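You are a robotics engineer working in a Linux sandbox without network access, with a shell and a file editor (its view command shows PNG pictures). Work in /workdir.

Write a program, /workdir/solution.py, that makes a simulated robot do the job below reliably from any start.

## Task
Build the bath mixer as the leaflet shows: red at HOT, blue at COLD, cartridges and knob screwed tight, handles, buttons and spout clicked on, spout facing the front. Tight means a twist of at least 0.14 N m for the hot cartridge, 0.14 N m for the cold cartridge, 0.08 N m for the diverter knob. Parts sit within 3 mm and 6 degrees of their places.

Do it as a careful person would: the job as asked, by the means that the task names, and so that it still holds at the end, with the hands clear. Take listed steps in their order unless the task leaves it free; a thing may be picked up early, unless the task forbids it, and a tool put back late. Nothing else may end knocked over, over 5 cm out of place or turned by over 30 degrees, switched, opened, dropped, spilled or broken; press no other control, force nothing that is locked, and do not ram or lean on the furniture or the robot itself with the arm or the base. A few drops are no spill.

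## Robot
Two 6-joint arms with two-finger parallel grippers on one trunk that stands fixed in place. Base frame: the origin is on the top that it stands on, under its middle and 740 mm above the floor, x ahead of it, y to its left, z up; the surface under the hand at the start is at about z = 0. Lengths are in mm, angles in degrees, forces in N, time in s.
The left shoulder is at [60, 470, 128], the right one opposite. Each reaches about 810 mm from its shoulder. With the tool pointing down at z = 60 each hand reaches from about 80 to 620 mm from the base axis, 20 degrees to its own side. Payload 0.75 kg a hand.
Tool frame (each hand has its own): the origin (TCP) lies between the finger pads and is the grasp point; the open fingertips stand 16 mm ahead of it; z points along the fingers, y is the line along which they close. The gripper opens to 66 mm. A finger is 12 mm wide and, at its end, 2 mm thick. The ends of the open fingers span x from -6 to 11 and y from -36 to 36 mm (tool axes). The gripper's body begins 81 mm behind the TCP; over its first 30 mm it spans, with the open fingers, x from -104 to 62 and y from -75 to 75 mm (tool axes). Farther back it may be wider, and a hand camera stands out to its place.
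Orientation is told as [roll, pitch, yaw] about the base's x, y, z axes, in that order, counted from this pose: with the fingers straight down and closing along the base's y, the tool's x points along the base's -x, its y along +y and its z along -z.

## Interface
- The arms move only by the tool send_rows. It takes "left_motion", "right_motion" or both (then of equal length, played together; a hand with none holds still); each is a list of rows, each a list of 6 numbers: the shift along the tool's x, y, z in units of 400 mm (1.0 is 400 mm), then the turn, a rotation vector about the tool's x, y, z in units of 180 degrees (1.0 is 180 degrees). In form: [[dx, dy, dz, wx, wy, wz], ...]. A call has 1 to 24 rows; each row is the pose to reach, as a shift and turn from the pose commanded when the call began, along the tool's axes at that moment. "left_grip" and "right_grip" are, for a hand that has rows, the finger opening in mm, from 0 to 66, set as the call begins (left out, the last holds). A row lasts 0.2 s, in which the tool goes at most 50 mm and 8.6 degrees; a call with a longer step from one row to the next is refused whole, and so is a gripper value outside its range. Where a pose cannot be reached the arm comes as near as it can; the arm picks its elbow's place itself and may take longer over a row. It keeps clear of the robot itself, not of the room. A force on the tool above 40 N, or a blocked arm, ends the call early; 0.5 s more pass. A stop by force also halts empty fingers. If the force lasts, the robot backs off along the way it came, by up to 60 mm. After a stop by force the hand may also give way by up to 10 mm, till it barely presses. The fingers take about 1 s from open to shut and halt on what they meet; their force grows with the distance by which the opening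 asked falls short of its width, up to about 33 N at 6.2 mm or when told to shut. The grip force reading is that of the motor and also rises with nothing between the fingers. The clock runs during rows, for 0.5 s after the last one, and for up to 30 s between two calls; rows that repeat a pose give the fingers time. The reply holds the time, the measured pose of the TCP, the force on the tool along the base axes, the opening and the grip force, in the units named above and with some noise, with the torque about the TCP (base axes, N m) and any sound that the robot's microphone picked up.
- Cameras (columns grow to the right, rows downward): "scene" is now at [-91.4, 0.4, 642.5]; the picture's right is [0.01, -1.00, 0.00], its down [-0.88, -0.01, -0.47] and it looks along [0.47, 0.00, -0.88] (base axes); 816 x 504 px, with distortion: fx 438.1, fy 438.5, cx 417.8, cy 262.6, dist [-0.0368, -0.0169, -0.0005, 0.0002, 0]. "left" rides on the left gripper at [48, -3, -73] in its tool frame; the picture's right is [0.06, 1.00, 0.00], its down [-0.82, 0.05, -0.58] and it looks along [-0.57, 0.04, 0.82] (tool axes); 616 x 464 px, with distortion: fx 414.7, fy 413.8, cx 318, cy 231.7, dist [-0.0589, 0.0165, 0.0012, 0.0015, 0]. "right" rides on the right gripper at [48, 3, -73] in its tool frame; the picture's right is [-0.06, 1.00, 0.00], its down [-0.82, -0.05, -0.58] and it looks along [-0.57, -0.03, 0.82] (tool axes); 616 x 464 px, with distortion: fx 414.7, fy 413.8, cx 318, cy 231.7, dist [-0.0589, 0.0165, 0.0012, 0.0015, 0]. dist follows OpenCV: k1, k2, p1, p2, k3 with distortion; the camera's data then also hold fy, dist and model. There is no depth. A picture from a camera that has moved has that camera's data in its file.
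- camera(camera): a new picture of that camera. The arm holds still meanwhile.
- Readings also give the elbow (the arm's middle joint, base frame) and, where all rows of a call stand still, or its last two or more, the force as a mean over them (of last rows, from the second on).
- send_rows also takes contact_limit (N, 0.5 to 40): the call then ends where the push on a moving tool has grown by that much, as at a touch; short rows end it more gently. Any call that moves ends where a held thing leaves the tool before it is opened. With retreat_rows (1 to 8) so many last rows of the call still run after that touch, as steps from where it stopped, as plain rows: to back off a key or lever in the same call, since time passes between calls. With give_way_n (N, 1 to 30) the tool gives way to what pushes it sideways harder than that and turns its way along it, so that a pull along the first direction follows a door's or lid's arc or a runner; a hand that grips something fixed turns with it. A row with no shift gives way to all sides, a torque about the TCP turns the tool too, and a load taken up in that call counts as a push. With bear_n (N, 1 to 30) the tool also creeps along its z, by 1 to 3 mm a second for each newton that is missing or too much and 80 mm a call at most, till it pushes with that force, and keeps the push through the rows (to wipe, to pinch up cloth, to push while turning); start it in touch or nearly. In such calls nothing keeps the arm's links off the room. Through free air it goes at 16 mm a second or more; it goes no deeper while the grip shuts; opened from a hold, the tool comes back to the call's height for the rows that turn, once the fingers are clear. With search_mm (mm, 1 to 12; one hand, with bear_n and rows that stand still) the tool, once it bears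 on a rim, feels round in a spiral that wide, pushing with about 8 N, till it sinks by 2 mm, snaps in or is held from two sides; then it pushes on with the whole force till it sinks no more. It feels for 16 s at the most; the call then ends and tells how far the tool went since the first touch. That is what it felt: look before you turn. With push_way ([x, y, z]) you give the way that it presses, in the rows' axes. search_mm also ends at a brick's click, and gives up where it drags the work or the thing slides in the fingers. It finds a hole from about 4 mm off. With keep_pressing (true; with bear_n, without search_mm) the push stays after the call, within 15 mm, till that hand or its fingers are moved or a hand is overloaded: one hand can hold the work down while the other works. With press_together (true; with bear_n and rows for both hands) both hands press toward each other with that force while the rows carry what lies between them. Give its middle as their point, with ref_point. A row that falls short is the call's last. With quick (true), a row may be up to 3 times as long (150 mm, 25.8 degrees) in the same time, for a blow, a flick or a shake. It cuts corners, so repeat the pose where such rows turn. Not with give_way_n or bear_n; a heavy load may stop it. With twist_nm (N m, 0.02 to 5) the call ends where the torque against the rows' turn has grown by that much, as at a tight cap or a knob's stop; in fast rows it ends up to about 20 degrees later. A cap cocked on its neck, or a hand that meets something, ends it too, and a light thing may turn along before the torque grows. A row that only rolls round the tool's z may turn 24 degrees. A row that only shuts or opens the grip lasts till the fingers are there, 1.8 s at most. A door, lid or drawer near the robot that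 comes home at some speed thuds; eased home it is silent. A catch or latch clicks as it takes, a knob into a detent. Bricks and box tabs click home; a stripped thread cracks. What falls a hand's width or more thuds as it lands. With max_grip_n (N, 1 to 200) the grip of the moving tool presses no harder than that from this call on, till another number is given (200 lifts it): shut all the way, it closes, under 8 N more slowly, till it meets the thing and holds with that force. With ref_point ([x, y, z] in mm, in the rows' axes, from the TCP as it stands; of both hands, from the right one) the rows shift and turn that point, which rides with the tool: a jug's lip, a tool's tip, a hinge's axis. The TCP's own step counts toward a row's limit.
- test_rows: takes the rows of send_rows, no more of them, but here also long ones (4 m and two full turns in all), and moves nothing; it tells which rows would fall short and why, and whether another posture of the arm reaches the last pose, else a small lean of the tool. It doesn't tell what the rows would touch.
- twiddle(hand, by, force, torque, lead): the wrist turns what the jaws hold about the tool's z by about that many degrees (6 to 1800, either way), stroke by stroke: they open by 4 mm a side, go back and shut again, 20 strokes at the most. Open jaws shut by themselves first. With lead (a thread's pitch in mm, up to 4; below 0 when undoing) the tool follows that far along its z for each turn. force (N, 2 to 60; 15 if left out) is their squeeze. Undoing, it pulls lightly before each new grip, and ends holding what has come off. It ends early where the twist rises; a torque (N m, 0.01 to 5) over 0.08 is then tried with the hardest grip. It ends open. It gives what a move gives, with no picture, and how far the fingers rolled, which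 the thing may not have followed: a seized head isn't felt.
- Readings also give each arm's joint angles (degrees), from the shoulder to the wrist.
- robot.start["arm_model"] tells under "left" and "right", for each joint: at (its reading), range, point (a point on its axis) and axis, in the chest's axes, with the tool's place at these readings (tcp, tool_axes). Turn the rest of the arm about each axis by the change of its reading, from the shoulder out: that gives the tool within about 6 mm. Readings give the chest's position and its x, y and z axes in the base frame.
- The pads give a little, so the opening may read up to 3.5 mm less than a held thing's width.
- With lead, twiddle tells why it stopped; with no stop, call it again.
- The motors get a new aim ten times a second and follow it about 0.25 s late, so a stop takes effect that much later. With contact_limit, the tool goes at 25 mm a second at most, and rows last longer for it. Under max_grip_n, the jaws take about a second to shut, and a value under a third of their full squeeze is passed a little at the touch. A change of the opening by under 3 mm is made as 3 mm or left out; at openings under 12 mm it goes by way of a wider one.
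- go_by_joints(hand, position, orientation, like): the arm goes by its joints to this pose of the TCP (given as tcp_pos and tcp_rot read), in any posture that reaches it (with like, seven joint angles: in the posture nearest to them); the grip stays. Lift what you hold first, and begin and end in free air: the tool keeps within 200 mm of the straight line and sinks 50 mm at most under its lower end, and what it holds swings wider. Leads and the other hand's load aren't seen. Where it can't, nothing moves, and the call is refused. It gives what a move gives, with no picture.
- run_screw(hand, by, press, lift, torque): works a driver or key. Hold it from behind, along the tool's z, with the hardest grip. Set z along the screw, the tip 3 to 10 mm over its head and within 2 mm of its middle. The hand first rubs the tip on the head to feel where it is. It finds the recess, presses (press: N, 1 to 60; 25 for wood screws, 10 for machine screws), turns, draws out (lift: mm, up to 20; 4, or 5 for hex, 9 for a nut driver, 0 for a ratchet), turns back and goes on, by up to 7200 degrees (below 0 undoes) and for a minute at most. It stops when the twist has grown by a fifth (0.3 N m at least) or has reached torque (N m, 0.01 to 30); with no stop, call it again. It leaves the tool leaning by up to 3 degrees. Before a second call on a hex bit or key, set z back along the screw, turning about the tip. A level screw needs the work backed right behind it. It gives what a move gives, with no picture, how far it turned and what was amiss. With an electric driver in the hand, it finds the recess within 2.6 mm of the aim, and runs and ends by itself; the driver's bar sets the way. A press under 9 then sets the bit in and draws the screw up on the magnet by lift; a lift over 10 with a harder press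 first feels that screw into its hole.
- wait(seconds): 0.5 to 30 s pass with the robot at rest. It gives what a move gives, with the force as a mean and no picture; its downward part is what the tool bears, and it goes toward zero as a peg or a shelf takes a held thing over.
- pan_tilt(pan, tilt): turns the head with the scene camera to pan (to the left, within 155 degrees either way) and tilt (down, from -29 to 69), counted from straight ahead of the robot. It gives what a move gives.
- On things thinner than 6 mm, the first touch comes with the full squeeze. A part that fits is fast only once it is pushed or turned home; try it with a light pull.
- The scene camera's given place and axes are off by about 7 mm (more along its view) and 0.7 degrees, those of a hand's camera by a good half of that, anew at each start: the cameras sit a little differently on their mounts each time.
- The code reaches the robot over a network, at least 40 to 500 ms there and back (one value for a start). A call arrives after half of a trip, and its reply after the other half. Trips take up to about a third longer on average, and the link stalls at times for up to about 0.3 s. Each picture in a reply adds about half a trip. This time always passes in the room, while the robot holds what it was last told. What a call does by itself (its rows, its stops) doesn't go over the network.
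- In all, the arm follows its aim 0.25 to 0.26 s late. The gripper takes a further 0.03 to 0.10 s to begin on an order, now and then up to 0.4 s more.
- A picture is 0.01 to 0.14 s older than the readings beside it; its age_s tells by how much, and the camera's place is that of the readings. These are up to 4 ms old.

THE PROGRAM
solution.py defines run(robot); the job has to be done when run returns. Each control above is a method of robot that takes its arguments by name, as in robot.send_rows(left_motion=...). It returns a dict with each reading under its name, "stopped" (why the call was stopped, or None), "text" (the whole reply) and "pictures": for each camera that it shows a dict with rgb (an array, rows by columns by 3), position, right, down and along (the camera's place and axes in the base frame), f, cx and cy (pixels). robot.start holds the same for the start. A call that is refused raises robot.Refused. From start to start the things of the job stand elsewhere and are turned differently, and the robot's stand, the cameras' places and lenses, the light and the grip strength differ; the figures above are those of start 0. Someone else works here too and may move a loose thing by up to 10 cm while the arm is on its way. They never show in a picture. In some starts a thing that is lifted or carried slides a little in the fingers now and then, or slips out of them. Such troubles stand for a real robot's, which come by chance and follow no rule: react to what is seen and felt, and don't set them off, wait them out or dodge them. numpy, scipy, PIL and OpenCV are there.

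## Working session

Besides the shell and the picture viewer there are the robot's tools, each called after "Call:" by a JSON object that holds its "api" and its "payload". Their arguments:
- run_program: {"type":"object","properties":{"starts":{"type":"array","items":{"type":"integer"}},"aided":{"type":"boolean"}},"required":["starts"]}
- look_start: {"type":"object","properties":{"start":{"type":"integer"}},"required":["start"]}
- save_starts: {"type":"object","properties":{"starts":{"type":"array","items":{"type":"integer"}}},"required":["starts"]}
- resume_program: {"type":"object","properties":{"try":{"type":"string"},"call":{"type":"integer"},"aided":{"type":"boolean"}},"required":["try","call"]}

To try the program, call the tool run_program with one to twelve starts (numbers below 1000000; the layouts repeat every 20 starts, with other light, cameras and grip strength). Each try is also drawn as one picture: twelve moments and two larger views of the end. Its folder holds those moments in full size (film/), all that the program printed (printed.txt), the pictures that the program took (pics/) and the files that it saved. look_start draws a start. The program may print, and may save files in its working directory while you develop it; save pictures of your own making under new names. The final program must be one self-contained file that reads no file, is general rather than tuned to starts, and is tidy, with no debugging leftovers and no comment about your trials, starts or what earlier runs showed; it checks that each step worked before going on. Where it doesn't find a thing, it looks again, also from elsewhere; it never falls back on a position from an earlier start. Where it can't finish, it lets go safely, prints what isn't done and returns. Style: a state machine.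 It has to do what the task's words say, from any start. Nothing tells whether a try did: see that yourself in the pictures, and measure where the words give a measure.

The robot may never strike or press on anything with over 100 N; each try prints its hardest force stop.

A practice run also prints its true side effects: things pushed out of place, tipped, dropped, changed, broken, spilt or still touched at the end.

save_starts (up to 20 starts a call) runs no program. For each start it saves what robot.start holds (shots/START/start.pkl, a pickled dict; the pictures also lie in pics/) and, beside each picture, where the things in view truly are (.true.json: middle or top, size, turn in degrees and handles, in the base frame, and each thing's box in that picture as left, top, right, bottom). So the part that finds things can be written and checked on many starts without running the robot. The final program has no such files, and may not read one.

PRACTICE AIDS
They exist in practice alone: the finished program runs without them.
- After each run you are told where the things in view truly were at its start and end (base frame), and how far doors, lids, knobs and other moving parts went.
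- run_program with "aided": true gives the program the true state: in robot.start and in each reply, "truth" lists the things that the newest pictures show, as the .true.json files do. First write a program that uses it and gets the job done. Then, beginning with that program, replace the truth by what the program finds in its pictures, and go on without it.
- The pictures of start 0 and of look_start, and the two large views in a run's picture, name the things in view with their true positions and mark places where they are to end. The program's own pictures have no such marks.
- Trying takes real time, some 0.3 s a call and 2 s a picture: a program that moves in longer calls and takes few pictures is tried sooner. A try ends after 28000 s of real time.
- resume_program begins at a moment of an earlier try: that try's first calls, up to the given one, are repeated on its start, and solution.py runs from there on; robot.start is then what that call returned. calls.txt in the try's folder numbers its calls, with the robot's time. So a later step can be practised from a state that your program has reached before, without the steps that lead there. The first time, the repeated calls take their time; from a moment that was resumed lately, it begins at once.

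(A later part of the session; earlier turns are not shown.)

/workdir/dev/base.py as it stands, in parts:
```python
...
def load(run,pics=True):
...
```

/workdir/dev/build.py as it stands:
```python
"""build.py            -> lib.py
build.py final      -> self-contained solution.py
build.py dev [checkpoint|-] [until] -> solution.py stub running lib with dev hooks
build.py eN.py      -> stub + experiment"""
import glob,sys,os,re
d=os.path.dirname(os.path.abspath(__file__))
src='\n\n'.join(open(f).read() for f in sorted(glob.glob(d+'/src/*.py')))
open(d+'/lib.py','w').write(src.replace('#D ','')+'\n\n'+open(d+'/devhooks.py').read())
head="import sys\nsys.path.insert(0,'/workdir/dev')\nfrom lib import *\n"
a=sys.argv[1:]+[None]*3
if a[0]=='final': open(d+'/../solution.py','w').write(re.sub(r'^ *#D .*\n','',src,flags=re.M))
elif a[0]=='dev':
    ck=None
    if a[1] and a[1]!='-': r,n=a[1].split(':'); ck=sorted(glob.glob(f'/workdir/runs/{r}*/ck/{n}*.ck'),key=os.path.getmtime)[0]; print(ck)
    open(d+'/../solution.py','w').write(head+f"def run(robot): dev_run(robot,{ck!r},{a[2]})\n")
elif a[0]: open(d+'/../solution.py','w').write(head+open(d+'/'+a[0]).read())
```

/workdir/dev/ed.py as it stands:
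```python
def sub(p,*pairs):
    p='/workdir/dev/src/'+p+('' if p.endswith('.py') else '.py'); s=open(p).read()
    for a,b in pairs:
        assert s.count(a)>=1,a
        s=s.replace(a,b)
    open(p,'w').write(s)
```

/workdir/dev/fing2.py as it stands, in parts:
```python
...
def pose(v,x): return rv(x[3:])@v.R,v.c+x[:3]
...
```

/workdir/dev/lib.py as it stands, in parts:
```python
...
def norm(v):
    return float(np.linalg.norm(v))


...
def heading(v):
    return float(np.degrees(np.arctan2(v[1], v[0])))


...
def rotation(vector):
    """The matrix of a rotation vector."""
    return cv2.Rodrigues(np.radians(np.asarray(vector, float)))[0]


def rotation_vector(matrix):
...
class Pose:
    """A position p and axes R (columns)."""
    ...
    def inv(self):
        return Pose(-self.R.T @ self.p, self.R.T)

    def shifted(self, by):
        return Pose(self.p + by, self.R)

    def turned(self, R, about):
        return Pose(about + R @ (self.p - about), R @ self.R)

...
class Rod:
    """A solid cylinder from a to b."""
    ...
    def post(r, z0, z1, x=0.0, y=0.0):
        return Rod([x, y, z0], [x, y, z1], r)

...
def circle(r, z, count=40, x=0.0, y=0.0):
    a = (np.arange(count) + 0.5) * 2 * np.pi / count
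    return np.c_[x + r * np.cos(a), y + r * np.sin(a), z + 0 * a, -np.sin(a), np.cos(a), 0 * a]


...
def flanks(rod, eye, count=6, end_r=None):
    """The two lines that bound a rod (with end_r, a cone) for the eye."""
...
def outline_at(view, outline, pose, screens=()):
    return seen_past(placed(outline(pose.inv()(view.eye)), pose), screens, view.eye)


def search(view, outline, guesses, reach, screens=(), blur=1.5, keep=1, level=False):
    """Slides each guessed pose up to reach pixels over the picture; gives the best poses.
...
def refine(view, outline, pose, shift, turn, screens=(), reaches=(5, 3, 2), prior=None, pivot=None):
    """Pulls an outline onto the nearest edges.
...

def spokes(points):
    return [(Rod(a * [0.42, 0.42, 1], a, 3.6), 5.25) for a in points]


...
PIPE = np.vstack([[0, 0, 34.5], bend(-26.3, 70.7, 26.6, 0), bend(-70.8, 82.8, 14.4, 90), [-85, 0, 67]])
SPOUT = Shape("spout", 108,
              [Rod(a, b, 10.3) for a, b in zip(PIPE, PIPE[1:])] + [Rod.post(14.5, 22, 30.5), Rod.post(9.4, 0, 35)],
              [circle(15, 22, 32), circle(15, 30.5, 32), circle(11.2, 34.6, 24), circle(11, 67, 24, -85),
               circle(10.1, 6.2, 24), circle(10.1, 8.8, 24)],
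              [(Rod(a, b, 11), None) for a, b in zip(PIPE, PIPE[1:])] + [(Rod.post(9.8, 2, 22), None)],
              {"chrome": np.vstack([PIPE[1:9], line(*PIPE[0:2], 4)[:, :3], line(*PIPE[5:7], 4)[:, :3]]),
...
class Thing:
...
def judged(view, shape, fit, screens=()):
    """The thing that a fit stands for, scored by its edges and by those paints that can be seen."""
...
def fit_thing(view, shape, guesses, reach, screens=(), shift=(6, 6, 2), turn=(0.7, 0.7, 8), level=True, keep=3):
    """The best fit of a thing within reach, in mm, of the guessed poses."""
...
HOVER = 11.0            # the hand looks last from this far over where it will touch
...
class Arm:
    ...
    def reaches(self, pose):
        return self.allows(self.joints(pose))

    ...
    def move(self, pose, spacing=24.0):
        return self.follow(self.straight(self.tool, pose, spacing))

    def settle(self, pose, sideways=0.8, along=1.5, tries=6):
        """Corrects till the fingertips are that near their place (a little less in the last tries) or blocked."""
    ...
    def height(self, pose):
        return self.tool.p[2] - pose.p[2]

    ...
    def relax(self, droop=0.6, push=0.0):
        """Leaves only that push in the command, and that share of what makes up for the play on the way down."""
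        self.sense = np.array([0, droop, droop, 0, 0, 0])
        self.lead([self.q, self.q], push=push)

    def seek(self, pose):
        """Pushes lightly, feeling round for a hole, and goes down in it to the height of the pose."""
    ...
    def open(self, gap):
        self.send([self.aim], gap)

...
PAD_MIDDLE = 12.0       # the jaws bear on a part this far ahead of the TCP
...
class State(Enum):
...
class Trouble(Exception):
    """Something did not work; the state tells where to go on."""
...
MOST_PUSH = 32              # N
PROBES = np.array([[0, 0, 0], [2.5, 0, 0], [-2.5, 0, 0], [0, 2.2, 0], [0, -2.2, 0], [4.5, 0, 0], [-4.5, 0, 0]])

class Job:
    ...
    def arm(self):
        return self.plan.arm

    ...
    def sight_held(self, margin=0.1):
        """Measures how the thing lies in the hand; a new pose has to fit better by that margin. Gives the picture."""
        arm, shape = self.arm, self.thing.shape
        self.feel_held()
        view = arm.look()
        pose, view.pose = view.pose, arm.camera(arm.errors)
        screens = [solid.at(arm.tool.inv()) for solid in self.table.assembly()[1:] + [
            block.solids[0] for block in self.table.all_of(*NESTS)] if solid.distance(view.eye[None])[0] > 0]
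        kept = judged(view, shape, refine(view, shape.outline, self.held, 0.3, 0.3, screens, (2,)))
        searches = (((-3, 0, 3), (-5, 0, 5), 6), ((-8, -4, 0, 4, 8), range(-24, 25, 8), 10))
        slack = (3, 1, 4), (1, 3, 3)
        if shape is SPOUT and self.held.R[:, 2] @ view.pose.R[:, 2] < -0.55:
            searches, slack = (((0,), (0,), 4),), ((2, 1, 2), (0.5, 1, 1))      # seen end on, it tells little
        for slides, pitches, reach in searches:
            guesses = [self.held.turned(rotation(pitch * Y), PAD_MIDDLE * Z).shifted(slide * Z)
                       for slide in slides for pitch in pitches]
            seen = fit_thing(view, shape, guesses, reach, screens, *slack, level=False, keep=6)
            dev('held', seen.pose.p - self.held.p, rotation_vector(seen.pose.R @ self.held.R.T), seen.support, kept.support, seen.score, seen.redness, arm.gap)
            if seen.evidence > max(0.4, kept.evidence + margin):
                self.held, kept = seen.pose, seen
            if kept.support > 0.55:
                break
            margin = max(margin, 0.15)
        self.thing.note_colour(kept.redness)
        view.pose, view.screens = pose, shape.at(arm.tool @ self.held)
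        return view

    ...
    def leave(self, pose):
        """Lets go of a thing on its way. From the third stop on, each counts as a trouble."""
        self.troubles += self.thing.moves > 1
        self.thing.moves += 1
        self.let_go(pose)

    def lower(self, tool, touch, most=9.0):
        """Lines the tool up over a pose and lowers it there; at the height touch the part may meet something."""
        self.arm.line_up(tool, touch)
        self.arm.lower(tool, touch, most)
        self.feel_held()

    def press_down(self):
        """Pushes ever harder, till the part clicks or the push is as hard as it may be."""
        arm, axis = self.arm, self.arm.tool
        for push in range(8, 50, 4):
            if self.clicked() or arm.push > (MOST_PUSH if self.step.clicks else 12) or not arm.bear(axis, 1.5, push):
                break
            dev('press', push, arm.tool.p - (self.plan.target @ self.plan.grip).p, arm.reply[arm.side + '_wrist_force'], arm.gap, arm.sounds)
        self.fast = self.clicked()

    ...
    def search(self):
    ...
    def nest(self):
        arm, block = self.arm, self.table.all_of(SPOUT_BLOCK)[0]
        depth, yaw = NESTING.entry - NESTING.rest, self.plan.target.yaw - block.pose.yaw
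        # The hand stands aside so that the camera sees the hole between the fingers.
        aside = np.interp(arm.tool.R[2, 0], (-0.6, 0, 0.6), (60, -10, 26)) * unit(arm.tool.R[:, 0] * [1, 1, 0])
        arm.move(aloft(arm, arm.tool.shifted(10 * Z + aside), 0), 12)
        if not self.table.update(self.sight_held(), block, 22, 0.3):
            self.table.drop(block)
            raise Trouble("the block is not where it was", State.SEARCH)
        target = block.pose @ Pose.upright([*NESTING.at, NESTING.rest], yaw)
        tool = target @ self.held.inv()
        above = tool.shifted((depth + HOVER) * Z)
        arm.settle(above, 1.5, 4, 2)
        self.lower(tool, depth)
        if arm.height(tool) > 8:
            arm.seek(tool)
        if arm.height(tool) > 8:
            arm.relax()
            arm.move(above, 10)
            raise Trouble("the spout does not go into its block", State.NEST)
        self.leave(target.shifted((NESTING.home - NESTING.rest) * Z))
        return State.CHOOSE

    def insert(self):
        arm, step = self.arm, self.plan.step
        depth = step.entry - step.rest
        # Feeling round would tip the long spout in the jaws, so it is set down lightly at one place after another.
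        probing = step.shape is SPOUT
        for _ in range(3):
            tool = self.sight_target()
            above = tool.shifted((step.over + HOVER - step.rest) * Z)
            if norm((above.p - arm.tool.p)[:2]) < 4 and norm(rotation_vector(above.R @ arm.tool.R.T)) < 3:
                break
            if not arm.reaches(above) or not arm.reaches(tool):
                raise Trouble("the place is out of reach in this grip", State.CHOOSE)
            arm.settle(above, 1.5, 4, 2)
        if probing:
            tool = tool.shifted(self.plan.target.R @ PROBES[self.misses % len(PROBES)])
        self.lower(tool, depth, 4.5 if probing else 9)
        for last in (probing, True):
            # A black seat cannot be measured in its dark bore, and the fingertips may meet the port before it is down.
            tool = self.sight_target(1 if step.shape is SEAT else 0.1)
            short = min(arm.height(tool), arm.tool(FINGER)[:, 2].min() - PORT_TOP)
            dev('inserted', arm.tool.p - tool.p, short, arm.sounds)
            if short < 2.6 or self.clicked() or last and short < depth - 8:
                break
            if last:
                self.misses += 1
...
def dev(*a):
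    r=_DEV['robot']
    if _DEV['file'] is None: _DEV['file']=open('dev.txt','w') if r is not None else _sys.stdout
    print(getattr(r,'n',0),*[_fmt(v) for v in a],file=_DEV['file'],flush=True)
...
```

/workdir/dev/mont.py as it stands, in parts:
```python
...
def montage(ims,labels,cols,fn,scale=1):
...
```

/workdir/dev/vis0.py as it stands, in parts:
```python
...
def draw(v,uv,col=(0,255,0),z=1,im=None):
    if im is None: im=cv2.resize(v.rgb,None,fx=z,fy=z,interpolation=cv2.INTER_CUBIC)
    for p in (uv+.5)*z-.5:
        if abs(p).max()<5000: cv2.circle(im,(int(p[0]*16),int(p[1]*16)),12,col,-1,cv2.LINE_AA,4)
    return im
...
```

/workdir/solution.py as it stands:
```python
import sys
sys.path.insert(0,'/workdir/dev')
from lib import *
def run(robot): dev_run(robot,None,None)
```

```bash
cd /workdir/dev; export OMP_NUM_THREADS=1; PYTHONPATH=. python3 - <<'E'
from ed import sub
sub('35_parts',('''[circle(15, 22, 32), circle(15, 30.5, 32), circle(11.2, 34.6, 24), circle(11, 67, 24, -85),''','''[circle(14.8, 22, 40), circle(12, 34.6, 32), circle(11, 34.6, 32), circle(11, 67, 24, -85),'''),
('''              [(Rod(a, b, 11), None) for a, b in zip(PIPE, PIPE[1:])] + [(Rod.post(9.8, 2, 22), None)],
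''','''              [(Rod(a, b, 11), None) for a, b in zip(PIPE, PIPE[1:])]
              + [(Rod.post(9.8, 2, 22), None), (Rod.post(15, 22, 30), None)],
'''),
('''        curves = [flanks(rod, eye, max(2, int(rod.length / 4)), end_r) for rod, end_r in self.rounds]
''','''        curves = [flanks(rod, eye, max(2, int(rod.length / min(4, norm(eye - rod.middle) / 25))), end_r)
                  for rod, end_r in self.rounds]
'''))
E
python3 build.py; cat > t79.py <<'E'
from hv import *
H=pickle.load(open('heldsp.pkl','rb')); piv=np.array([3.4,0,PAD_MIDDLE]); ims=[];lab=[]
for d in H:
    v=d['view']; h=d['prior']; t0=time.time()
    g=[h.turned(rotation(r*h.R[:,2]),h.p).turned(rotation(p*Y),piv) for p in np.arange(-24,24.1,1.5) for r in (-4,0,4)]
    fits=[judged(v,SPOUT,refine(v,SPOUT.outline,q,(1,.5,1),(1.5,3,1.5),(),(6,4,3,2),None,piv)) for q in search(v,SPOUT.outline,g,14,keep=8)]
    f=max(fits,key=lambda t:t.support); riv=max([t.support for t in fits if norm(t.pose.p-f.pose.p)>1.5],default=0)
    f2=fit_thing(v,SPOUT,g,3.5,(),(2,1,2),(1.5,3,1.5),level=False,keep=8)
    print(d['name'][-9:],'%.2f %.2f'%(f.support,riv),f.fit.count,'foot',f.pose.p-h.p,'rot',rotation_vector(f.pose.R@h.R.T).round(1),'| %.2f'%f2.support,(f2.pose.p-f.pose.p).round(1))
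    if d['kind']=='up': ims.append(draw(v,outline_at(v,SPOUT.outline,f.pose),(255,0,255))[40:464,200:430]); lab.append(d['name'][-9:])
    v._energy={}
montage(ims,lab,8,'/workdir/pics/a.png',1)
E
python3 t79.py
```

```text
art81:808 0.61 0.52 64 foot [ 4.53 -0.44  3.74] rot [ 0.2 10.1  0.8] | 0.60 [-0.3  0.1 -0.5]
art81:813 0.48 0.46 53 foot [-0.45 -0.15  0.13] rot [-0.5 -0.3  0.7] | 0.47 [-0.2  0.2  0.4]
art85:746 0.63 0.42 61 foot [-0.15  0.28 -0.22] rot [-2.7 -0.3  2.6] | 0.62 [ 0.  -0.2  0. ]
art85:752 0.58 0.34 65 foot [-0.22  0.07 -0.01] rot [ 0.1 -0.1 -0.2] | 0.58 [-0.  0.  0.]
art87:861 0.59 0.44 61 foot [-0.42  0.07  0.19] rot [-0.4 -0.3  0.2] | 0.61 [-0.2  0.   0.2]
art87:867 0.58 0.43 61 foot [-0.28  0.08  0.11] rot [ 0.  -0.1 -0.1] | 0.59 [-0.1  0.   0.2]
art0:1596 0.67 0.00 79 foot [-0.89  0.01  1.48] rot [-2.9 -2.1 -2.8] | 0.68 [ 0.1 -0.  -0.2]
art0:1601 0.61 0.36 87 foot [-17.38   0.18   9.25] rot [  2.2 -23.3   3.3] | 0.45 [-0.3 -0.2 -0.1]
art0:1609 0.58 0.00 91 foot [0.38 0.07 0.82] rot [-1.3  2.1 -3.7] | 0.65 [-0.  -0.   0.6]
art0:1625 0.62 0.00 83 foot [ 2.44  0.61 -4.  ] rot [-2.7  8.7 -2.9] | 0.68 [-0.3  0.1  1. ]
rt11:1591 0.65 0.53 73 foot [3.5  0.1  3.72] rot [ 2.6  8.3 -3.3] | 0.65 [-0.1 -0.1  0.1]
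rt11:1597 0.50 0.43 59 foot [-0.53 -0.2   0.14] rot [ 0.1 -0.2  0.3] | 0.51 [-0.1 -0.   0.1]
rt11:1603 0.50 0.44 59 foot [-0.52 -0.25  0.27] rot [-0.3 -0.   0.8] | 0.51 [-0.   0.  -0.1]
rt11:1609 0.49 0.44 59 foot [-0.27 -0.07 -0.16] rot [ 0.1 -0.2 -0. ] | 0.49 [-0.   0.   0.1]
art6:1756 0.57 0.51 66 foot [7.79 0.9  7.39] rot [-1.1 16.3 -0.5] | 0.64 [-0.4 -0.4  0.2]
art6:1762 0.57 0.50 69 foot [8.58 0.06 8.25] rot [-0.5 17.7 -0.5] | 0.50 [-7.2 -0.6 -6.9]
art8:1621 0.59 0.00 82 foot [-0.22 -0.02  0.62] rot [-0.1 -0.7 -0. ] | 0.59 [-0.1 -0.  -0.1]
art8:1627 0.60 0.00 82 foot [0.11 0.02 0.4 ] rot [-3.   0.1 -2.4] | 0.59 [-0.1 -0.   0.1]
t1021:820 0.55 0.47 59 foot [-0.69  0.15  0.29] rot [-0.3 -0.   0.1] | 0.59 [0.1 0.1 0.2]
t1021:825 0.59 0.38 63 foot [-1.88 -0.09 -0.77] rot [ 1.1 -2.7 -1.5] | 0.57 [-0.  -0.  -0.1]
t1021:842 0.52 0.00 60 foot [5.7  0.32 5.35] rot [ 1.9  9.2 -2.9] | 0.49 [ 0.3 -0.3 -0.5]
t1021:864 0.44 0.33 60 foot [-4.94 -0.71 -4.7 ] rot [-1.6 -8.5  2.6] | 0.44 [ 0.9 -0.  -0.4]
t1025:749 0.72 0.52 76 foot [-0.46  0.1  -0.13] rot [-0.4 -0.4  0.1] | 0.74 [-0.9  0.1  0.2]
t1025:755 0.72 0.00 76 foot [0.81 0.51 1.6 ] rot [ 2.2  1.4 -2. ] | 0.69 [-0.2 -0.1 -0.2]
t1025:773 0.68 0.00 85 foot [-1.52 -0.24 -4.35] rot [-2.7 -5.1  2. ] | 0.68 [ 0.1  0.  -0.4]
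t1025:791 0.74 0.59 108 foot [ -4.37  -0.09 -19.5 ] rot [ -0.2 -20.9   0.5] | 0.74 [ 0.3 -0.  -0.2]
t1041:784 0.60 0.42 61 foot [-0.54  0.22  0.27] rot [-0.6 -0.3  0.2] | 0.59 [-0.1  0.   0.1]
t1041:789 0.58 0.33 61 foot [-0.2   0.11 -0.01] rot [-0.2 -0.2  0.1] | 0.56 [0. 0. 0.]
t1047:785 0.57 0.49 56 foot [-0.33 -0.04  0.08] rot [-1.  -0.5  1. ] | 0.57 [0.  0.1 0.3]
t1047:791 0.63 0.47 56 foot [-0.35  0.15 -0.12] rot [ 0.  -0.2 -0.3] | 0.63 [-0. -0.  0.]
t1087:693 0.61 0.48 59 foot [-0.45  0.05  0.13] rot [-1.2 -0.1 -0. ] | 0.58 [ 0.5 -0.5 -0.9]
t1087:699 0.59 0.39 62 foot [-1.27  0.45 -1.2 ] rot [ 0.7 -2.2 -1.3] | 0.57 [ 0.2 -0.1 -0.3]
art75:715 0.73 0.00 65 foot [-0.74  0.36  0.3 ] rot [-0.2  0.8  1.5] | 0.73 [-0.1 -0.   0.3]
rt76:1252 0.60 0.53 56 foot [0.31 0.05 0.56] rot [-0.1  0.5  0.2] | 0.63 [0.1 0.1 0.5]
art77:743 0.64 0.58 56 foot [-14.33  -0.18  -2.43] rot [  0.2 -21.2   0.9] | 0.68 [ 0.2  0.1 -0.1]
art78:781 0.76 0.00 66 foot [-0.4   0.22 -0.59] rot [-0.3  0.1 -0.2] | 0.73 [-0.1 -0.1  0.8]
art79:999 0.62 0.57 55 foot [-16.03   0.24  -3.58] rot [ -1.  -20.    3.7] | 0.65 [-0.4 -0.1  0.3]
art80:739 0.72 0.00 65 foot [ 0.29 -0.23 -0.91] rot [0.2 1.1 0.1] | 0.72 [-0.   0.  -0.1]
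art81:844 0.72 0.39 59 foot [-1.62 -0.06 -0.86] rot [-0.1  0.6  0.2] | 0.73 [-0.1 -0.   0.1]
art82:860 0.69 0.55 55 foot [-0.46 -0.04 -0.04] rot [ 0.  -1.3 -0.4] | 0.67 [0.  0.1 0.9]
art83:692 0.55 0.53 51 foot [-0.   -0.07  0.55] rot [ 0.1 -0.1  0.2] | 0.56 [-0.  -0.   0.1]
art84:780 0.70 0.68 58 foot [-0.52 -0.11 -0.57] rot [ 0.   0.6 -0.4] | 0.69 [-0.  0.  0.]
art85:783 0.63 0.56 57 foot [-1.95  0.01 -0.27] rot [-0.7 -5.3  3.2] | 0.57 [1.8 0.  0.6]
art87:897 0.72 0.69 66 foot [ 0.15 -0.08  0.76] rot [-0.1  2.  -0.1] | 0.69 [ 0.2  0.  -1.9]
rt111:828 0.63 0.42 65 foot [0.41 0.11 0.56] rot [-0.3  1.6  0.7] | 0.63 [-0.   0.   0.3]
rt131:810 0.66 0.43 63 foot [-0.34  0.51  0.91] rot [-0.7  1.   0.6] | 0.66 [-0.1  0.   0.3]
art86:719 0.67 0.00 60 foot [ 0.06 -0.07  0.27] rot [ 0.  -0.2  0. ] | 0.70 [ 0.1 -0.  -0.1]
art88:773 0.50 0.43 61 foot [-2.63 -0.23 -1.41] rot [0.4 0.7 2.7] | 0.47 [-12.1   0.1  -1. ]
art89:778 0.72 0.00 66 foot [ 0.28 -0.27  0.23] rot [0.3 1.8 0.1] | 0.71 [-0.  -0.   0.1]
art90:780 0.77 0.60 66 foot [ 0.02 -0.09  0.89] rot [0.1 0.1 0.1] | 0.76 [-0.2  0.1 -0.5]
art91:874 0.66 0.00 71 foot [-0.1  -0.18  0.29] rot [0.3 2.6 4.3] | 0.66 [-0.1 -0.   0.2]
art92:959 0.65 0.00 61 foot [-0.16  0.04  1.08] rot [-0.2 -0.  -0. ] | 0.65 [-0.  -0.1  1. ]
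art93:686 0.62 0.61 53 foot [ 0.3   0.01 -0.14] rot [-0.   0.1 -0.1] | 0.62 [ 0.1 -0.  -0.1]
art94:807 0.60 0.60 55 foot [-0.23  0.01 -1.65] rot [-0.1  1.9  3.4] | 0.62 [ 0.3 -0.  -0.2]
art96:740 0.62 0.53 51 foot [-0.75 -0.41  0.07] rot [0.5 0.1 3.6] | 0.61 [0.1 0.4 0.3]
t1004:742 0.65 0.00 65 foot [-0.07 -0.37  0.78] rot [0.2 1.  3. ] | 0.69 [-0.2  0.2  1.5]
t1020:738 0.75 0.58 62 foot [-0.12  0.08  0.36] rot [-0.1 -0.5 -0.3] | 0.78 [-0.1 -0.   0.1]
t1021:893 0.71 0.00 57 foot [-1.07 -0.12 -0.51] rot [ 0.2 -0.7  0.5] | 0.71 [-0.  0. -0.]
t1036:853 0.69 0.00 60 foot [-0.9  -0.23  0.13] rot [0.5 1.2 3.4] | 0.70 [-0.2  0.   0.6]
t1041:816 0.65 0.58 64 foot [-2.32 -0.13  0.09] rot [0.3 0.9 2.6] | 0.68 [-0.2 -0.   0.6]
t1047:817 0.75 0.53 63 foot [-0.39 -0.08  0.45] rot [ 0.  -0.7 -0. ] | 0.75 [-0.  0.  0.]
t1060:699 0.58 0.29 64 foot [-2.32 -0.33 -0.21] rot [ 0.2  0.2 -0. ] | 0.59 [-0.4 -0.3  1.8]
t1087:728 0.76 0.33 66 foot [-0.05  0.32  0.46] rot [-0.5  1.2 -0.2] | 0.76 [-0.  -0.   0.1]
rt114:719 0.77 0.51 73 foot [ 0.25  0.   -0.48] rot [-0.   1.5 -0.3] | 0.76 [-0.2 -0.   0.2]
```

View /workdir/pics/a.png

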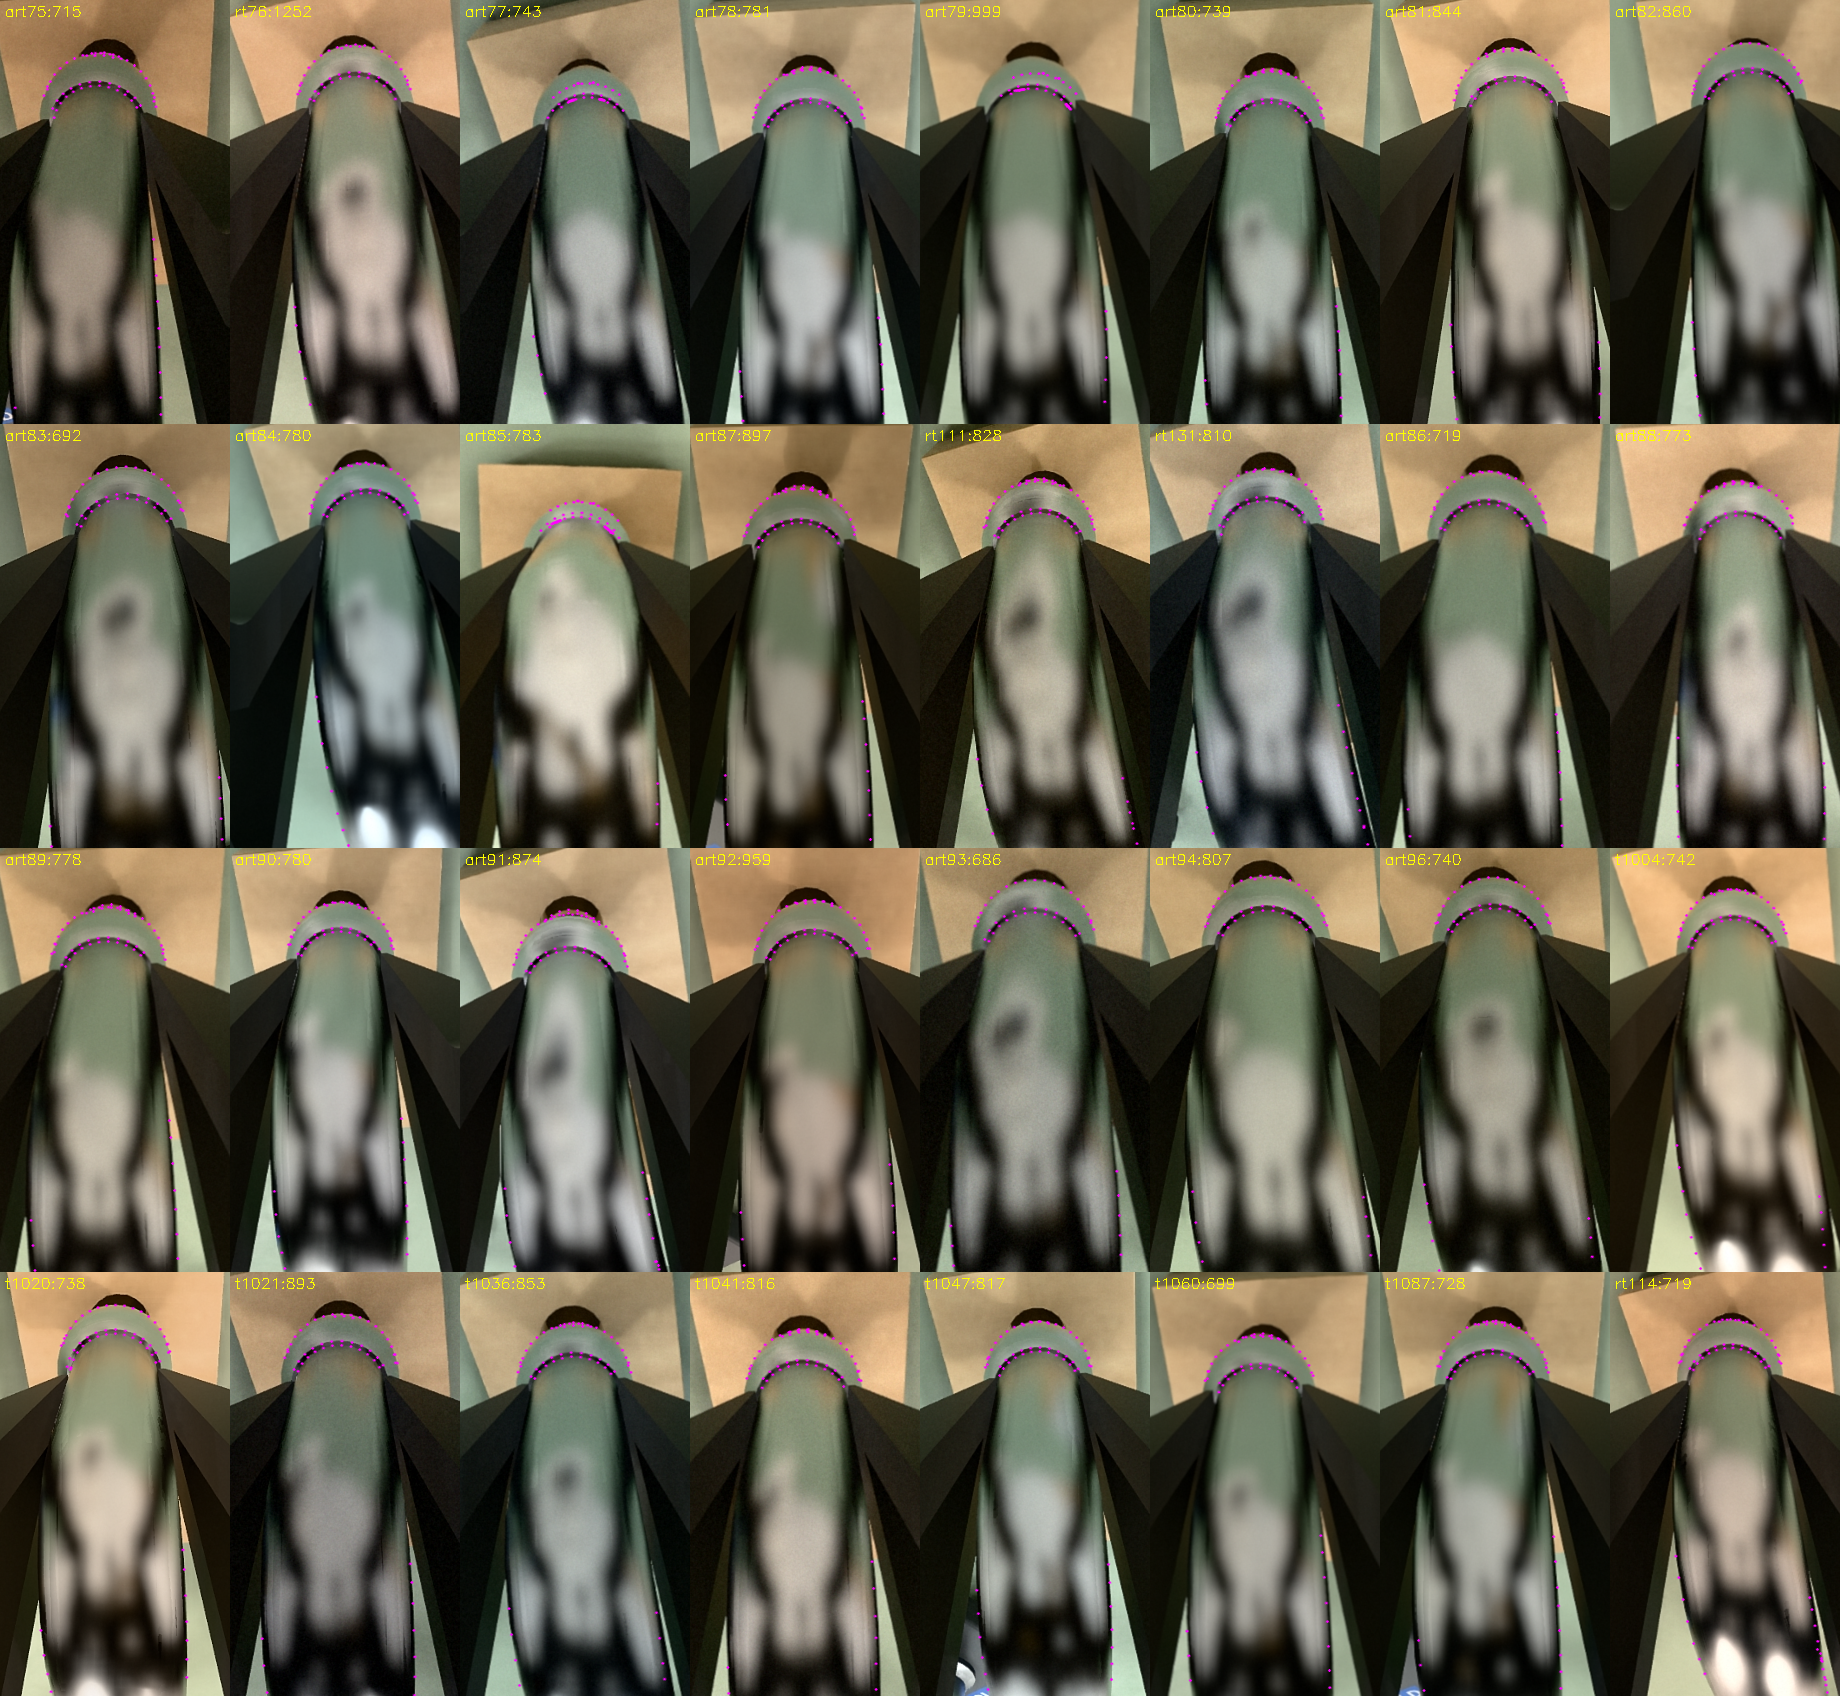

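```bash
cd /workdir/dev; export OMP_NUM_THREADS=1; PYTHONPATH=. python3 - <<'E'
from ed import sub
sub('35_parts',('''        curves = [flanks(rod, eye, max(2, int(rod.length / min(4, norm(eye - rod.middle) / 25))), end_r)
                  for rod, end_r in self.rounds]
''','''        curves = [flanks(rod, eye, flank_points(rod, eye), end_r) for rod, end_r in self.rounds]
'''),
('''def spokes(points):''','''def flank_points(rod, eye):
    """How many points to set on a flank; close to the eye, they go by the angle that it fills."""
    sight = eye - rod.middle
    angle = norm(np.cross(rod.b - rod.a, sight)) / (sight @ sight)
    return max(2, int(40 * angle if norm(sight) < 100 else rod.length / 4))


def spokes(points):'''))
sub('70_job',('''        searches = (((-3, 0, 3), (-5, 0, 5), 6), ((-8, -4, 0, 4, 8), range(-24, 25, 8), 10))
        slack = (3, 1, 4), (1, 3, 3)
        if shape is SPOUT and self.held.R[:, 2] @ view.pose.R[:, 2] < -0.55:
            searches, slack = (((0,), (0,), 4),), ((2, 1, 2), (0.5, 1, 1))      # seen end on, it tells little
        for slides, pitches, reach in searches:
            guesses = [self.held.turned(rotation(pitch * Y), PAD_MIDDLE * Z).shifted(slide * Z)
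                       for slide in slides for pitch in pitches]
            seen = fit_thing(view, shape, guesses, reach, screens, *slack, level=False, keep=6)
''','''        for slides, pitches, rolls, reach in SPOUT_SLIPS if shape is SPOUT else SLIPS:
            guesses = [(self.held @ Pose(R=rotation(roll * Z))).turned(rotation(pitch * Y), PAD_MIDDLE * Z)
                       .shifted(slide * Z) for slide in slides for pitch in pitches for roll in rolls]
            seen = fit_thing(view, shape, guesses, reach, screens, (3, 1, 4), (1, 3, 3), level=False, keep=6)
'''),
('''PROBES = ''','''# How a part may have moved in the jaws, a little or much: its slides, pitches and rolls, and how far aside.
SLIPS = ((-3, 0, 3), (-5, 0, 5), (0,), 6), (range(-8, 9, 4), range(-24, 25, 8), (0,), 10)
SPOUT_SLIPS = ((0,), np.arange(-3, 4, 1.5), (-3, 0, 3), 4), ((-4, 0, 4), np.arange(-24, 25, 1.5), (-4, 0, 4), 6)
PROBES = '''))
E
python3 build.py; cat > t80.py <<'E'
from hv import *
import types
H=pickle.load(open('heldsp.pkl','rb')); piv=np.array([3.4,0,PAD_MIDDLE]); ims=[];lab=[]
def held_fit(v,h,margin,shape=SPOUT):
    cam=v.pose; arm=types.SimpleNamespace(look=lambda:v,camera=lambda e:cam,errors=0,tool=Pose(),gap=0)
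    job=types.SimpleNamespace(arm=arm,thing=Thing(shape,h),feel_held=lambda:0,held=h,table=types.SimpleNamespace(assembly=lambda:[],all_of=lambda *a:[]))
    Job.sight_held(job,margin); return job.held, refine(v,shape.outline,job.held,.3,.3,(),(2,)).support
if __name__=='__main__':
  rng=np.random.default_rng(0); E=[]
  for d in H:
    v=d['view']; h=d['prior']; t0=time.time(); p,s=held_fit(v,h,0.0); t=time.time()-t0; errs=[]
    for amp in (.3,.3,1,1):
        q=(p@Pose(R=rotation(rng.uniform(-4,4)*amp*Z))).turned(rotation(rng.uniform(-14,14)*amp*Y),piv).shifted(rng.uniform(-4,4)*amp*p.R[:,2]+rng.uniform(-2,2)*amp*np.cross(Y,p.R[:,2]))
        p2,s2=held_fit(v,q,0.1); e=p.inv()(p2.p); errs.append(norm(e[:2]))
    E.append(errs); print(d['name'][-9:],'%.2f'%s,'foot',h.inv()(p.p).round(1),'rot',rotation_vector(p.R@h.R.T).round(1),'%.1fs'%t,np.round(errs,1))
    v._energy={}
  print((np.array(E)<1.5).mean(0))
E
python3 t80.py
```

```text
art81:808 0.81 foot [0.3 0.4 0.5] rot [0.5 0.  0. ] 0.2s [0.2 0.4 0.1 0.1]
art81:813 0.87 foot [-0.   0.1 -1. ] rot [-0.6 -0.3  0.4] 0.2s [0.4 0.1 0.5 0. ]
art85:746 0.74 foot [-0.4  0.4 -1.2] rot [-1.4 -0.7  0.5] 0.2s [0.3 0.3 0.8 0.2]
art85:752 0.65 foot [0. 0. 0.] rot [0. 0. 0.] 0.9s [0.3 0.3 0.2 0.3]
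art87:861 0.86 foot [-0.1  0.2 -0.7] rot [-0.4 -0.4  0.2] 0.2s [0.  0.8 0.2 0.1]
art87:867 0.83 foot [-0.1  0.1 -0.3] rot [ 0.  -0.2 -0.1] 0.2s [0.4 0.  0.  0.3]
art0:1596 0.76 foot [-0.  -1.6 -0.3] rot [-2.4 -1.9 -2.4] 0.2s [0.  0.1 0.6 0.6]
art0:1601 0.72 foot [ -1.7 -21.2   4.2] rot [ -2.3 -21.6  -3.4] 1.3s [0.1 0.1 0.6 0. ]
art0:1609 0.68 foot [ 0.  -0.4 -1.8] rot [-1.2  2.5 -3.1] 0.2s [0.3 0.3 0.2 0.3]
art0:1625 0.63 foot [0.5 2.8 0.3] rot [-1.8 10.5 -2. ] 1.1s [0.5 0.  0.6 0. ]
rt11:1591 0.89 foot [-0.1 -0.3 -0. ] rot [ 0.2 -0.2 -0.2] 0.2s [0.2 0.6 0.4 0.3]
rt11:1597 0.74 foot [-0.  -0.3 -1.5] rot [-0.2 -0.5  0.1] 0.2s [0.3 0.1 0.7 0.2]
rt11:1603 0.82 foot [-0.2 -0.3 -0.6] rot [ 0.1 -0.2  0.3] 0.2s [0.1 0.  0.1 0.1]
rt11:1609 0.75 foot [0. 0. 0.] rot [0. 0. 0.] 1.0s [0.3 0.3 1.  0.6]
art6:1756 0.83 foot [-0.1 -0.1  0.1] rot [ 1.7 -1.  -0.8] 0.2s [0.1 0.1 6.8 7.4]
art6:1762 0.69 foot [-0.3  1.2  0.2] rot [ 1.7  0.6 -1.2] 1.0s [0.4 0.6 1.3 0.3]
art8:1621 0.60 foot [ 0.   0.6 -0.1] rot [ 2.1 -0.9  1.9] 0.2s [0.  0.1 0.1 0.1]
art8:1627 0.62 foot [-0.   0.2 -0.3] rot [-2.1  0.1 -1.7] 0.2s [0.1 0.1 0.8 0.3]
t1021:820 0.83 foot [-0.1  0.3 -1. ] rot [-0.3 -0.1  0. ] 0.2s [0.2 0.2 0.2 0.7]
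t1021:825 0.80 foot [ 0.2  2.  -0.8] rot [ 0.9 -3.  -1. ] 0.2s [0.1 0.8 0.1 0.8]
t1021:842 0.64 foot [-0.2 -7.7  0.9] rot [ 2.   9.2 -2.8] 1.0s [0.1 0.1 0.3 0.3]
t1021:864 0.69 foot [ 1.4  6.8 -2. ] rot [-3.  -8.7  5.2] 1.0s [0.1 0.3 0.4 0.4]
t1025:749 0.82 foot [-0.3  0.6 -1.3] rot [-1.4 -1.2  0.4] 0.2s [0.1 0.1 0.1 0.2]
t1025:755 0.72 foot [-0.6 -1.2 -1.1] rot [-1.2  0.   0.2] 0.2s [0.  0.1 0.2 0.2]
t1025:773 0.61 foot [0.4 3.2 2.4] rot [ 1.8 -2.8 -0.8] 1.1s [0.2 0.8 1.1 0.8]
t1025:791 0.70 foot [ 1.  18.8  6.1] rot [  3.  -20.7  -0.7] 1.2s [0.3 0.3 0.6 1. ]
t1041:784 0.86 foot [-0.2  0.2 -0.7] rot [-0.6 -0.4  0.2] 0.2s [0.  0.1 0.2 0.3]
t1041:789 0.86 foot [0. 0. 0.] rot [0. 0. 0.] 0.2s [0.2 0.1 0.2 0.6]
t1047:785 0.90 foot [0. 0. 0.] rot [0. 0. 0.] 0.2s [0.  0.1 0.  0.1]
t1047:791 0.94 foot [-0.   0.4 -0. ] rot [ 0.  -0.3 -0. ] 0.2s [0.1 0.2 0.2 0.1]
t1087:693 0.86 foot [0.4 0.5 0.8] rot [-0.5 -0.4  0.6] 0.2s [0.7 0.  0.3 0. ]
t1087:699 0.87 foot [-0.4  1.8  0. ] rot [ 0.8 -2.2 -1.2] 0.2s [0.1 0.1 0.3 0.1]
art75:715 0.86 foot [-0.9 -0.5 -0.4] rot [-0.4  0.6  0.4] 0.2s [0.  0.1 0.2 2.1]
rt76:1252 0.84 foot [ 0.4 -0.2 -1.8] rot [-0.3  1.2  1.5] 0.2s [0.2 0.2 0.2 0.3]
art77:743 0.76 foot [-1.1  0.1 -0.3] rot [-0.2  0.2  0.7] 0.2s [0.  0.1 0.3 0.2]
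art78:781 0.83 foot [-0.5 -0.1 -0.2] rot [-0.2  0.5 -0.5] 0.2s [0.3 0.3 0.3 0.3]
art79:999 0.69 foot [-6.4  0.3 -0.2] rot [ 0.1 -5.  -0.4] 0.2s [1.5 2.3 2.7 0.3]
art80:739 0.83 foot [0.4 0.2 1.3] rot [ 0.1  1.2 -0.1] 0.2s [0.2 0.1 0.4 0.4]
art81:844 0.89 foot [-1.9  0.1  0.7] rot [-0.1  0.3  0.4] 0.2s [0.2 0.3 0.8 0.3]
art82:860 0.82 foot [-0.3  0.  -0.9] rot [ 0.1 -0.6 -1.4] 0.2s [0.2 0.2 0.5 0.3]
art83:692 0.93 foot [ 0.   0.1 -0.9] rot [ 0.3 -0.  -1.3] 0.2s [0.  0.2 0.  0.3]
art84:780 0.81 foot [-0.4  0.1 -0.1] rot [-0.1  1.1  0.1] 0.2s [0.2 0.2 0.4 0.2]
art85:783 0.78 foot [-0.1 -0.1 -0.4] rot [-0.8 -0.5  2.6] 0.2s [0.1 0.1 0.1 0.1]
art87:897 0.88 foot [0.4 0.1 1.2] rot [0.1 1.1 0.5] 0.2s [0.3 0.2 0.3 0.5]
rt111:828 0.75 foot [ 0.3 -0.2 -0.9] rot [-0.4  1.6  0.7] 0.2s [0.2 0.7 0.2 0. ]
rt131:810 0.86 foot [-0.5 -0.4 -1.2] rot [-0.6  0.9  1.1] 0.2s [0.2 0.2 0.2 0.4]
art86:719 0.87 foot [0. 0. 0.] rot [0. 0. 0.] 0.2s [0.9 0.8 0.2 0.3]
art88:773 0.73 foot [-3.3  0.1 -2.1] rot [-0.1  1.7 -2. ] 0.9s [0.3 0.3 0.2 0.2]
art89:778 0.85 foot [ 0.2  0.3 -0.4] rot [0.3 1.8 0.2] 0.2s [0.1 0.  0.  3.5]
art90:780 0.93 foot [-0.  -0.1 -0.2] rot [-0.  -0.3  0. ] 0.2s [0.6 0.3 0.1 0.3]
art91:874 0.78 foot [-0.4  0.2 -0.1] rot [0.1 2.  3.5] 0.2s [0.5 0.2 0.1 0.2]
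art92:959 0.83 foot [-0.2 -0.1 -0.4] rot [-0.2 -0.4  1. ] 0.2s [0.5 0.9 2.8 0.1]
art93:686 0.88 foot [ 0.2 -0.   0.1] rot [-0.1 -0.  -0.4] 0.2s [0.1 0.1 0.8 0.1]
art94:807 0.83 foot [-0.2 -0.1  1.5] rot [-0.2  2.   2.3] 0.2s [0.1 0.2 0.3 2.1]
art96:740 0.85 foot [-0.7  0.4 -0.3] rot [0.2 0.1 2.5] 0.2s [0.1 0.1 0.5 0.3]
t1004:742 0.78 foot [-0.4  0.1 -2.4] rot [-0.3  1.2  2. ] 0.2s [1.  0.4 5.6 0.5]
t1020:738 0.86 foot [0. 0. 0.] rot [0. 0. 0.] 0.2s [0.2 0.1 0.9 0.2]
t1021:893 0.80 foot [-0.6  0.1 -1.1] rot [0.  0.9 0.2] 0.2s [0.3 0.3 5.8 0.5]
t1036:853 0.76 foot [-1.  -0.1 -0.6] rot [-0.3  1.3 -0.6] 0.2s [0.1 0.2 0.4 0.3]
t1041:816 0.81 foot [-2.1  0.1  1. ] rot [0.3 0.6 1.2] 0.2s [0.9 0.4 0.1 3.5]
t1047:817 0.85 foot [-0.4  0.2 -1.7] rot [ 0.2 -0.  -0.4] 0.2s [0.1 0.1 0.3 2.2]
t1060:699 0.72 foot [-2.4  0.4 -0. ] rot [0.2 0.2 0.3] 0.2s [0.3 0.1 0.6 0.1]
t1087:728 0.89 foot [-0.  -0.4  0.7] rot [-0.6  0.6  0.3] 0.2s [0.8 0.1 2.  0.4]
rt114:719 0.81 foot [ 0.1 -0.   0.3] rot [-0.   1.3 -0.3] 0.2s [0.7 0.3 0.2 0.6]
[1.   0.98 0.91 0.91]
```

```bash
cd /workdir/dev; export OMP_NUM_THREADS=1; PYTHONPATH=. python3 - <<'E'
from ed import sub
sub('70_job',('''            if kept.support > 0.55:
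''','''            if kept.support > (0.7 if shape is SPOUT else 0.55):
'''),
('''        tool = target @ self.held.inv()
        above = tool.shifted((depth + HOVER) * Z)
        arm.settle(above, 1.5, 4, 2)
        self.lower(tool, depth)
        if arm.height(tool) > 8:
            arm.seek(tool)
        if arm.height(tool) > 8:
            arm.relax()
            arm.move(above, 10)
            raise Trouble("the spout does not go into its block", State.NEST)
        self.leave(''','''        tool = target @ self.held.inv()
        above = tool.shifted((depth + HOVER) * Z)
        self.hover(tool, above)
        self.probe(tool, depth)
        self.sight_held()
        spout = arm.tool @ self.held
        #D dev('nested', spout.p - target.p, spout.tilt)
        if norm(spout.p - target.p) > 10 or spout.tilt > 8:
            self.misses += 1
            arm.relax()
            arm.move(above, 10)
            raise Trouble("the spout does not go into its block", State.NEST)
        self.misses = 0
        self.leave('''),
('''        # Feeling round would tip the long spout in the jaws, so it is set down lightly at one place after another.
''',''),
('''            if not arm.reaches(above) or not arm.reaches(tool):
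                raise Trouble("the place is out of reach in this grip", State.CHOOSE)
            arm.settle(above, 1.5, 4, 2)
        if probing:
            tool = tool.shifted(self.plan.target.R @ PROBES[self.misses % len(PROBES)])
        self.lower(tool, depth, 4.5 if probing else 9)
''','''            self.hover(tool, above)
        if probing:
            self.probe(tool, depth)
        else:
            self.lower(tool, depth)
'''),
('''    def lower(self, tool, touch, most=9.0):''','''    def hover(self, tool, above):
        if not self.arm.reaches(above) or not self.arm.reaches(tool):
            raise Trouble("the place is out of reach in this grip", State.CHOOSE)
        self.arm.settle(above, 1.5, 4, 2)

    def lower(self, tool, touch, most=9.0):'''),
('''    def press_down(self):''','''    def probe(self, tool, touch):
        """Feeling round would tip the long spout in the jaws, so it is lowered lightly, elsewhere after each miss."""
        aside = rotation((heading(tool.R[:, 1]) + 90) * Z) @ PROBES[self.misses % len(PROBES)]
        self.lower(tool.shifted(aside), touch, 4.5)

    def press_down(self):'''))
E
python3 build.py; python3 build.py dev 055_start1025:735_CHOOSE; cat ../solution.py; ls ../runs/055_start1025/ck | grep ^73
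```

```text
/workdir/runs/055_start1025/ck/735_CHOOSE.ck
import sys
sys.path.insert(0,'/workdir/dev')
from lib import *
def run(robot): dev_run(robot,'/workdir/runs/055_start1025/ck/735_CHOOSE.ck',None)
731_SEARCH.ck
735_APPROACH.ck
735_CHOOSE.ck
739_GRASP.ck
```

Call:
{"api": "resume_program", "payload": {"try": "055_start1025", "call": 735}}

```text
start 1025: the program ran to its end; ended at 1520 s after 169 calls; force stops 0; side effects: none; picture: runs/056_start1025/film.png
truly, at the start (base frame, mm): valve seat middle [216.0, 538.0, 6.0], turned -104.0 degrees; valve shroud middle [462.0, 153.0, 14.0], turned -114.0 degrees; valve seat middle [170.0, 149.0, 6.0], turned -88.0 degrees; valve shroud middle [107.0, 94.0, 14.0], turned -59.0 degrees; spout collar middle [313.0, -304.0, 6.0], turned 62.0 degrees; hot cartridge middle [371.0, 486.0, 35.0], turned -91.0 degrees; hot cross handle middle [288.0, 329.0, 14.0], turned -83.0 degrees; hot index button middle [368.0, 381.0, 20.0], turned -91.0 degrees; cold cartridge middle [369.0, 431.0, 35.0], turned -91.0 degrees; cold cross handle middle [76.0, 228.0, 14.0], turned -110.0 degrees; cold index button middle [367.0, 336.0, 20.0], turned -91.0 degrees; bath spout middle [448.0, -222.0, 13.0], turned 94.0 degrees; diverter knob middle [164.0, -221.0, 15.0], turned 95.0 degrees; cartridge block middle [369.0, 411.0, 9.0], turned -91.0 degrees; spout block middle [403.0, -172.0, 36.0], turned -69.0 degrees
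truly, at the end (base frame, mm): valve shroud middle [307.0, 139.0, 92.0], turned -154.0 degrees; valve shroud middle [307.0, -41.0, 92.0], turned -64.0 degrees; spout collar middle [308.0, 50.0, 84.0], turned 82.0 degrees; hot cartridge middle [308.0, 140.0, 95.0], turned -132.0 degrees; hot cross handle middle [308.0, 140.0, 122.0], turned -89.0 degrees; hot index button middle [308.0, 140.0, 137.0], turned -151.0 degrees; cold cartridge middle [308.0, -40.0, 95.0], turned -29.0 degrees; cold cross handle middle [308.0, -40.0, 122.0], turned -179.0 degrees; cold index button middle [308.0, -40.0, 137.0], turned -150.0 degrees; bath spout middle [266.0, 49.0, 123.0], turned -89.0 degrees; diverter knob middle [363.0, 50.0, 85.0], turned 121.0 degrees; cartridge block middle [368.0, 411.0, 9.0], turned -91.0 degrees
spout: the block is not where it was
spout: the place is out of reach in this grip
spout: the block is not where it was
spout: mounted
The mixer is built.
```

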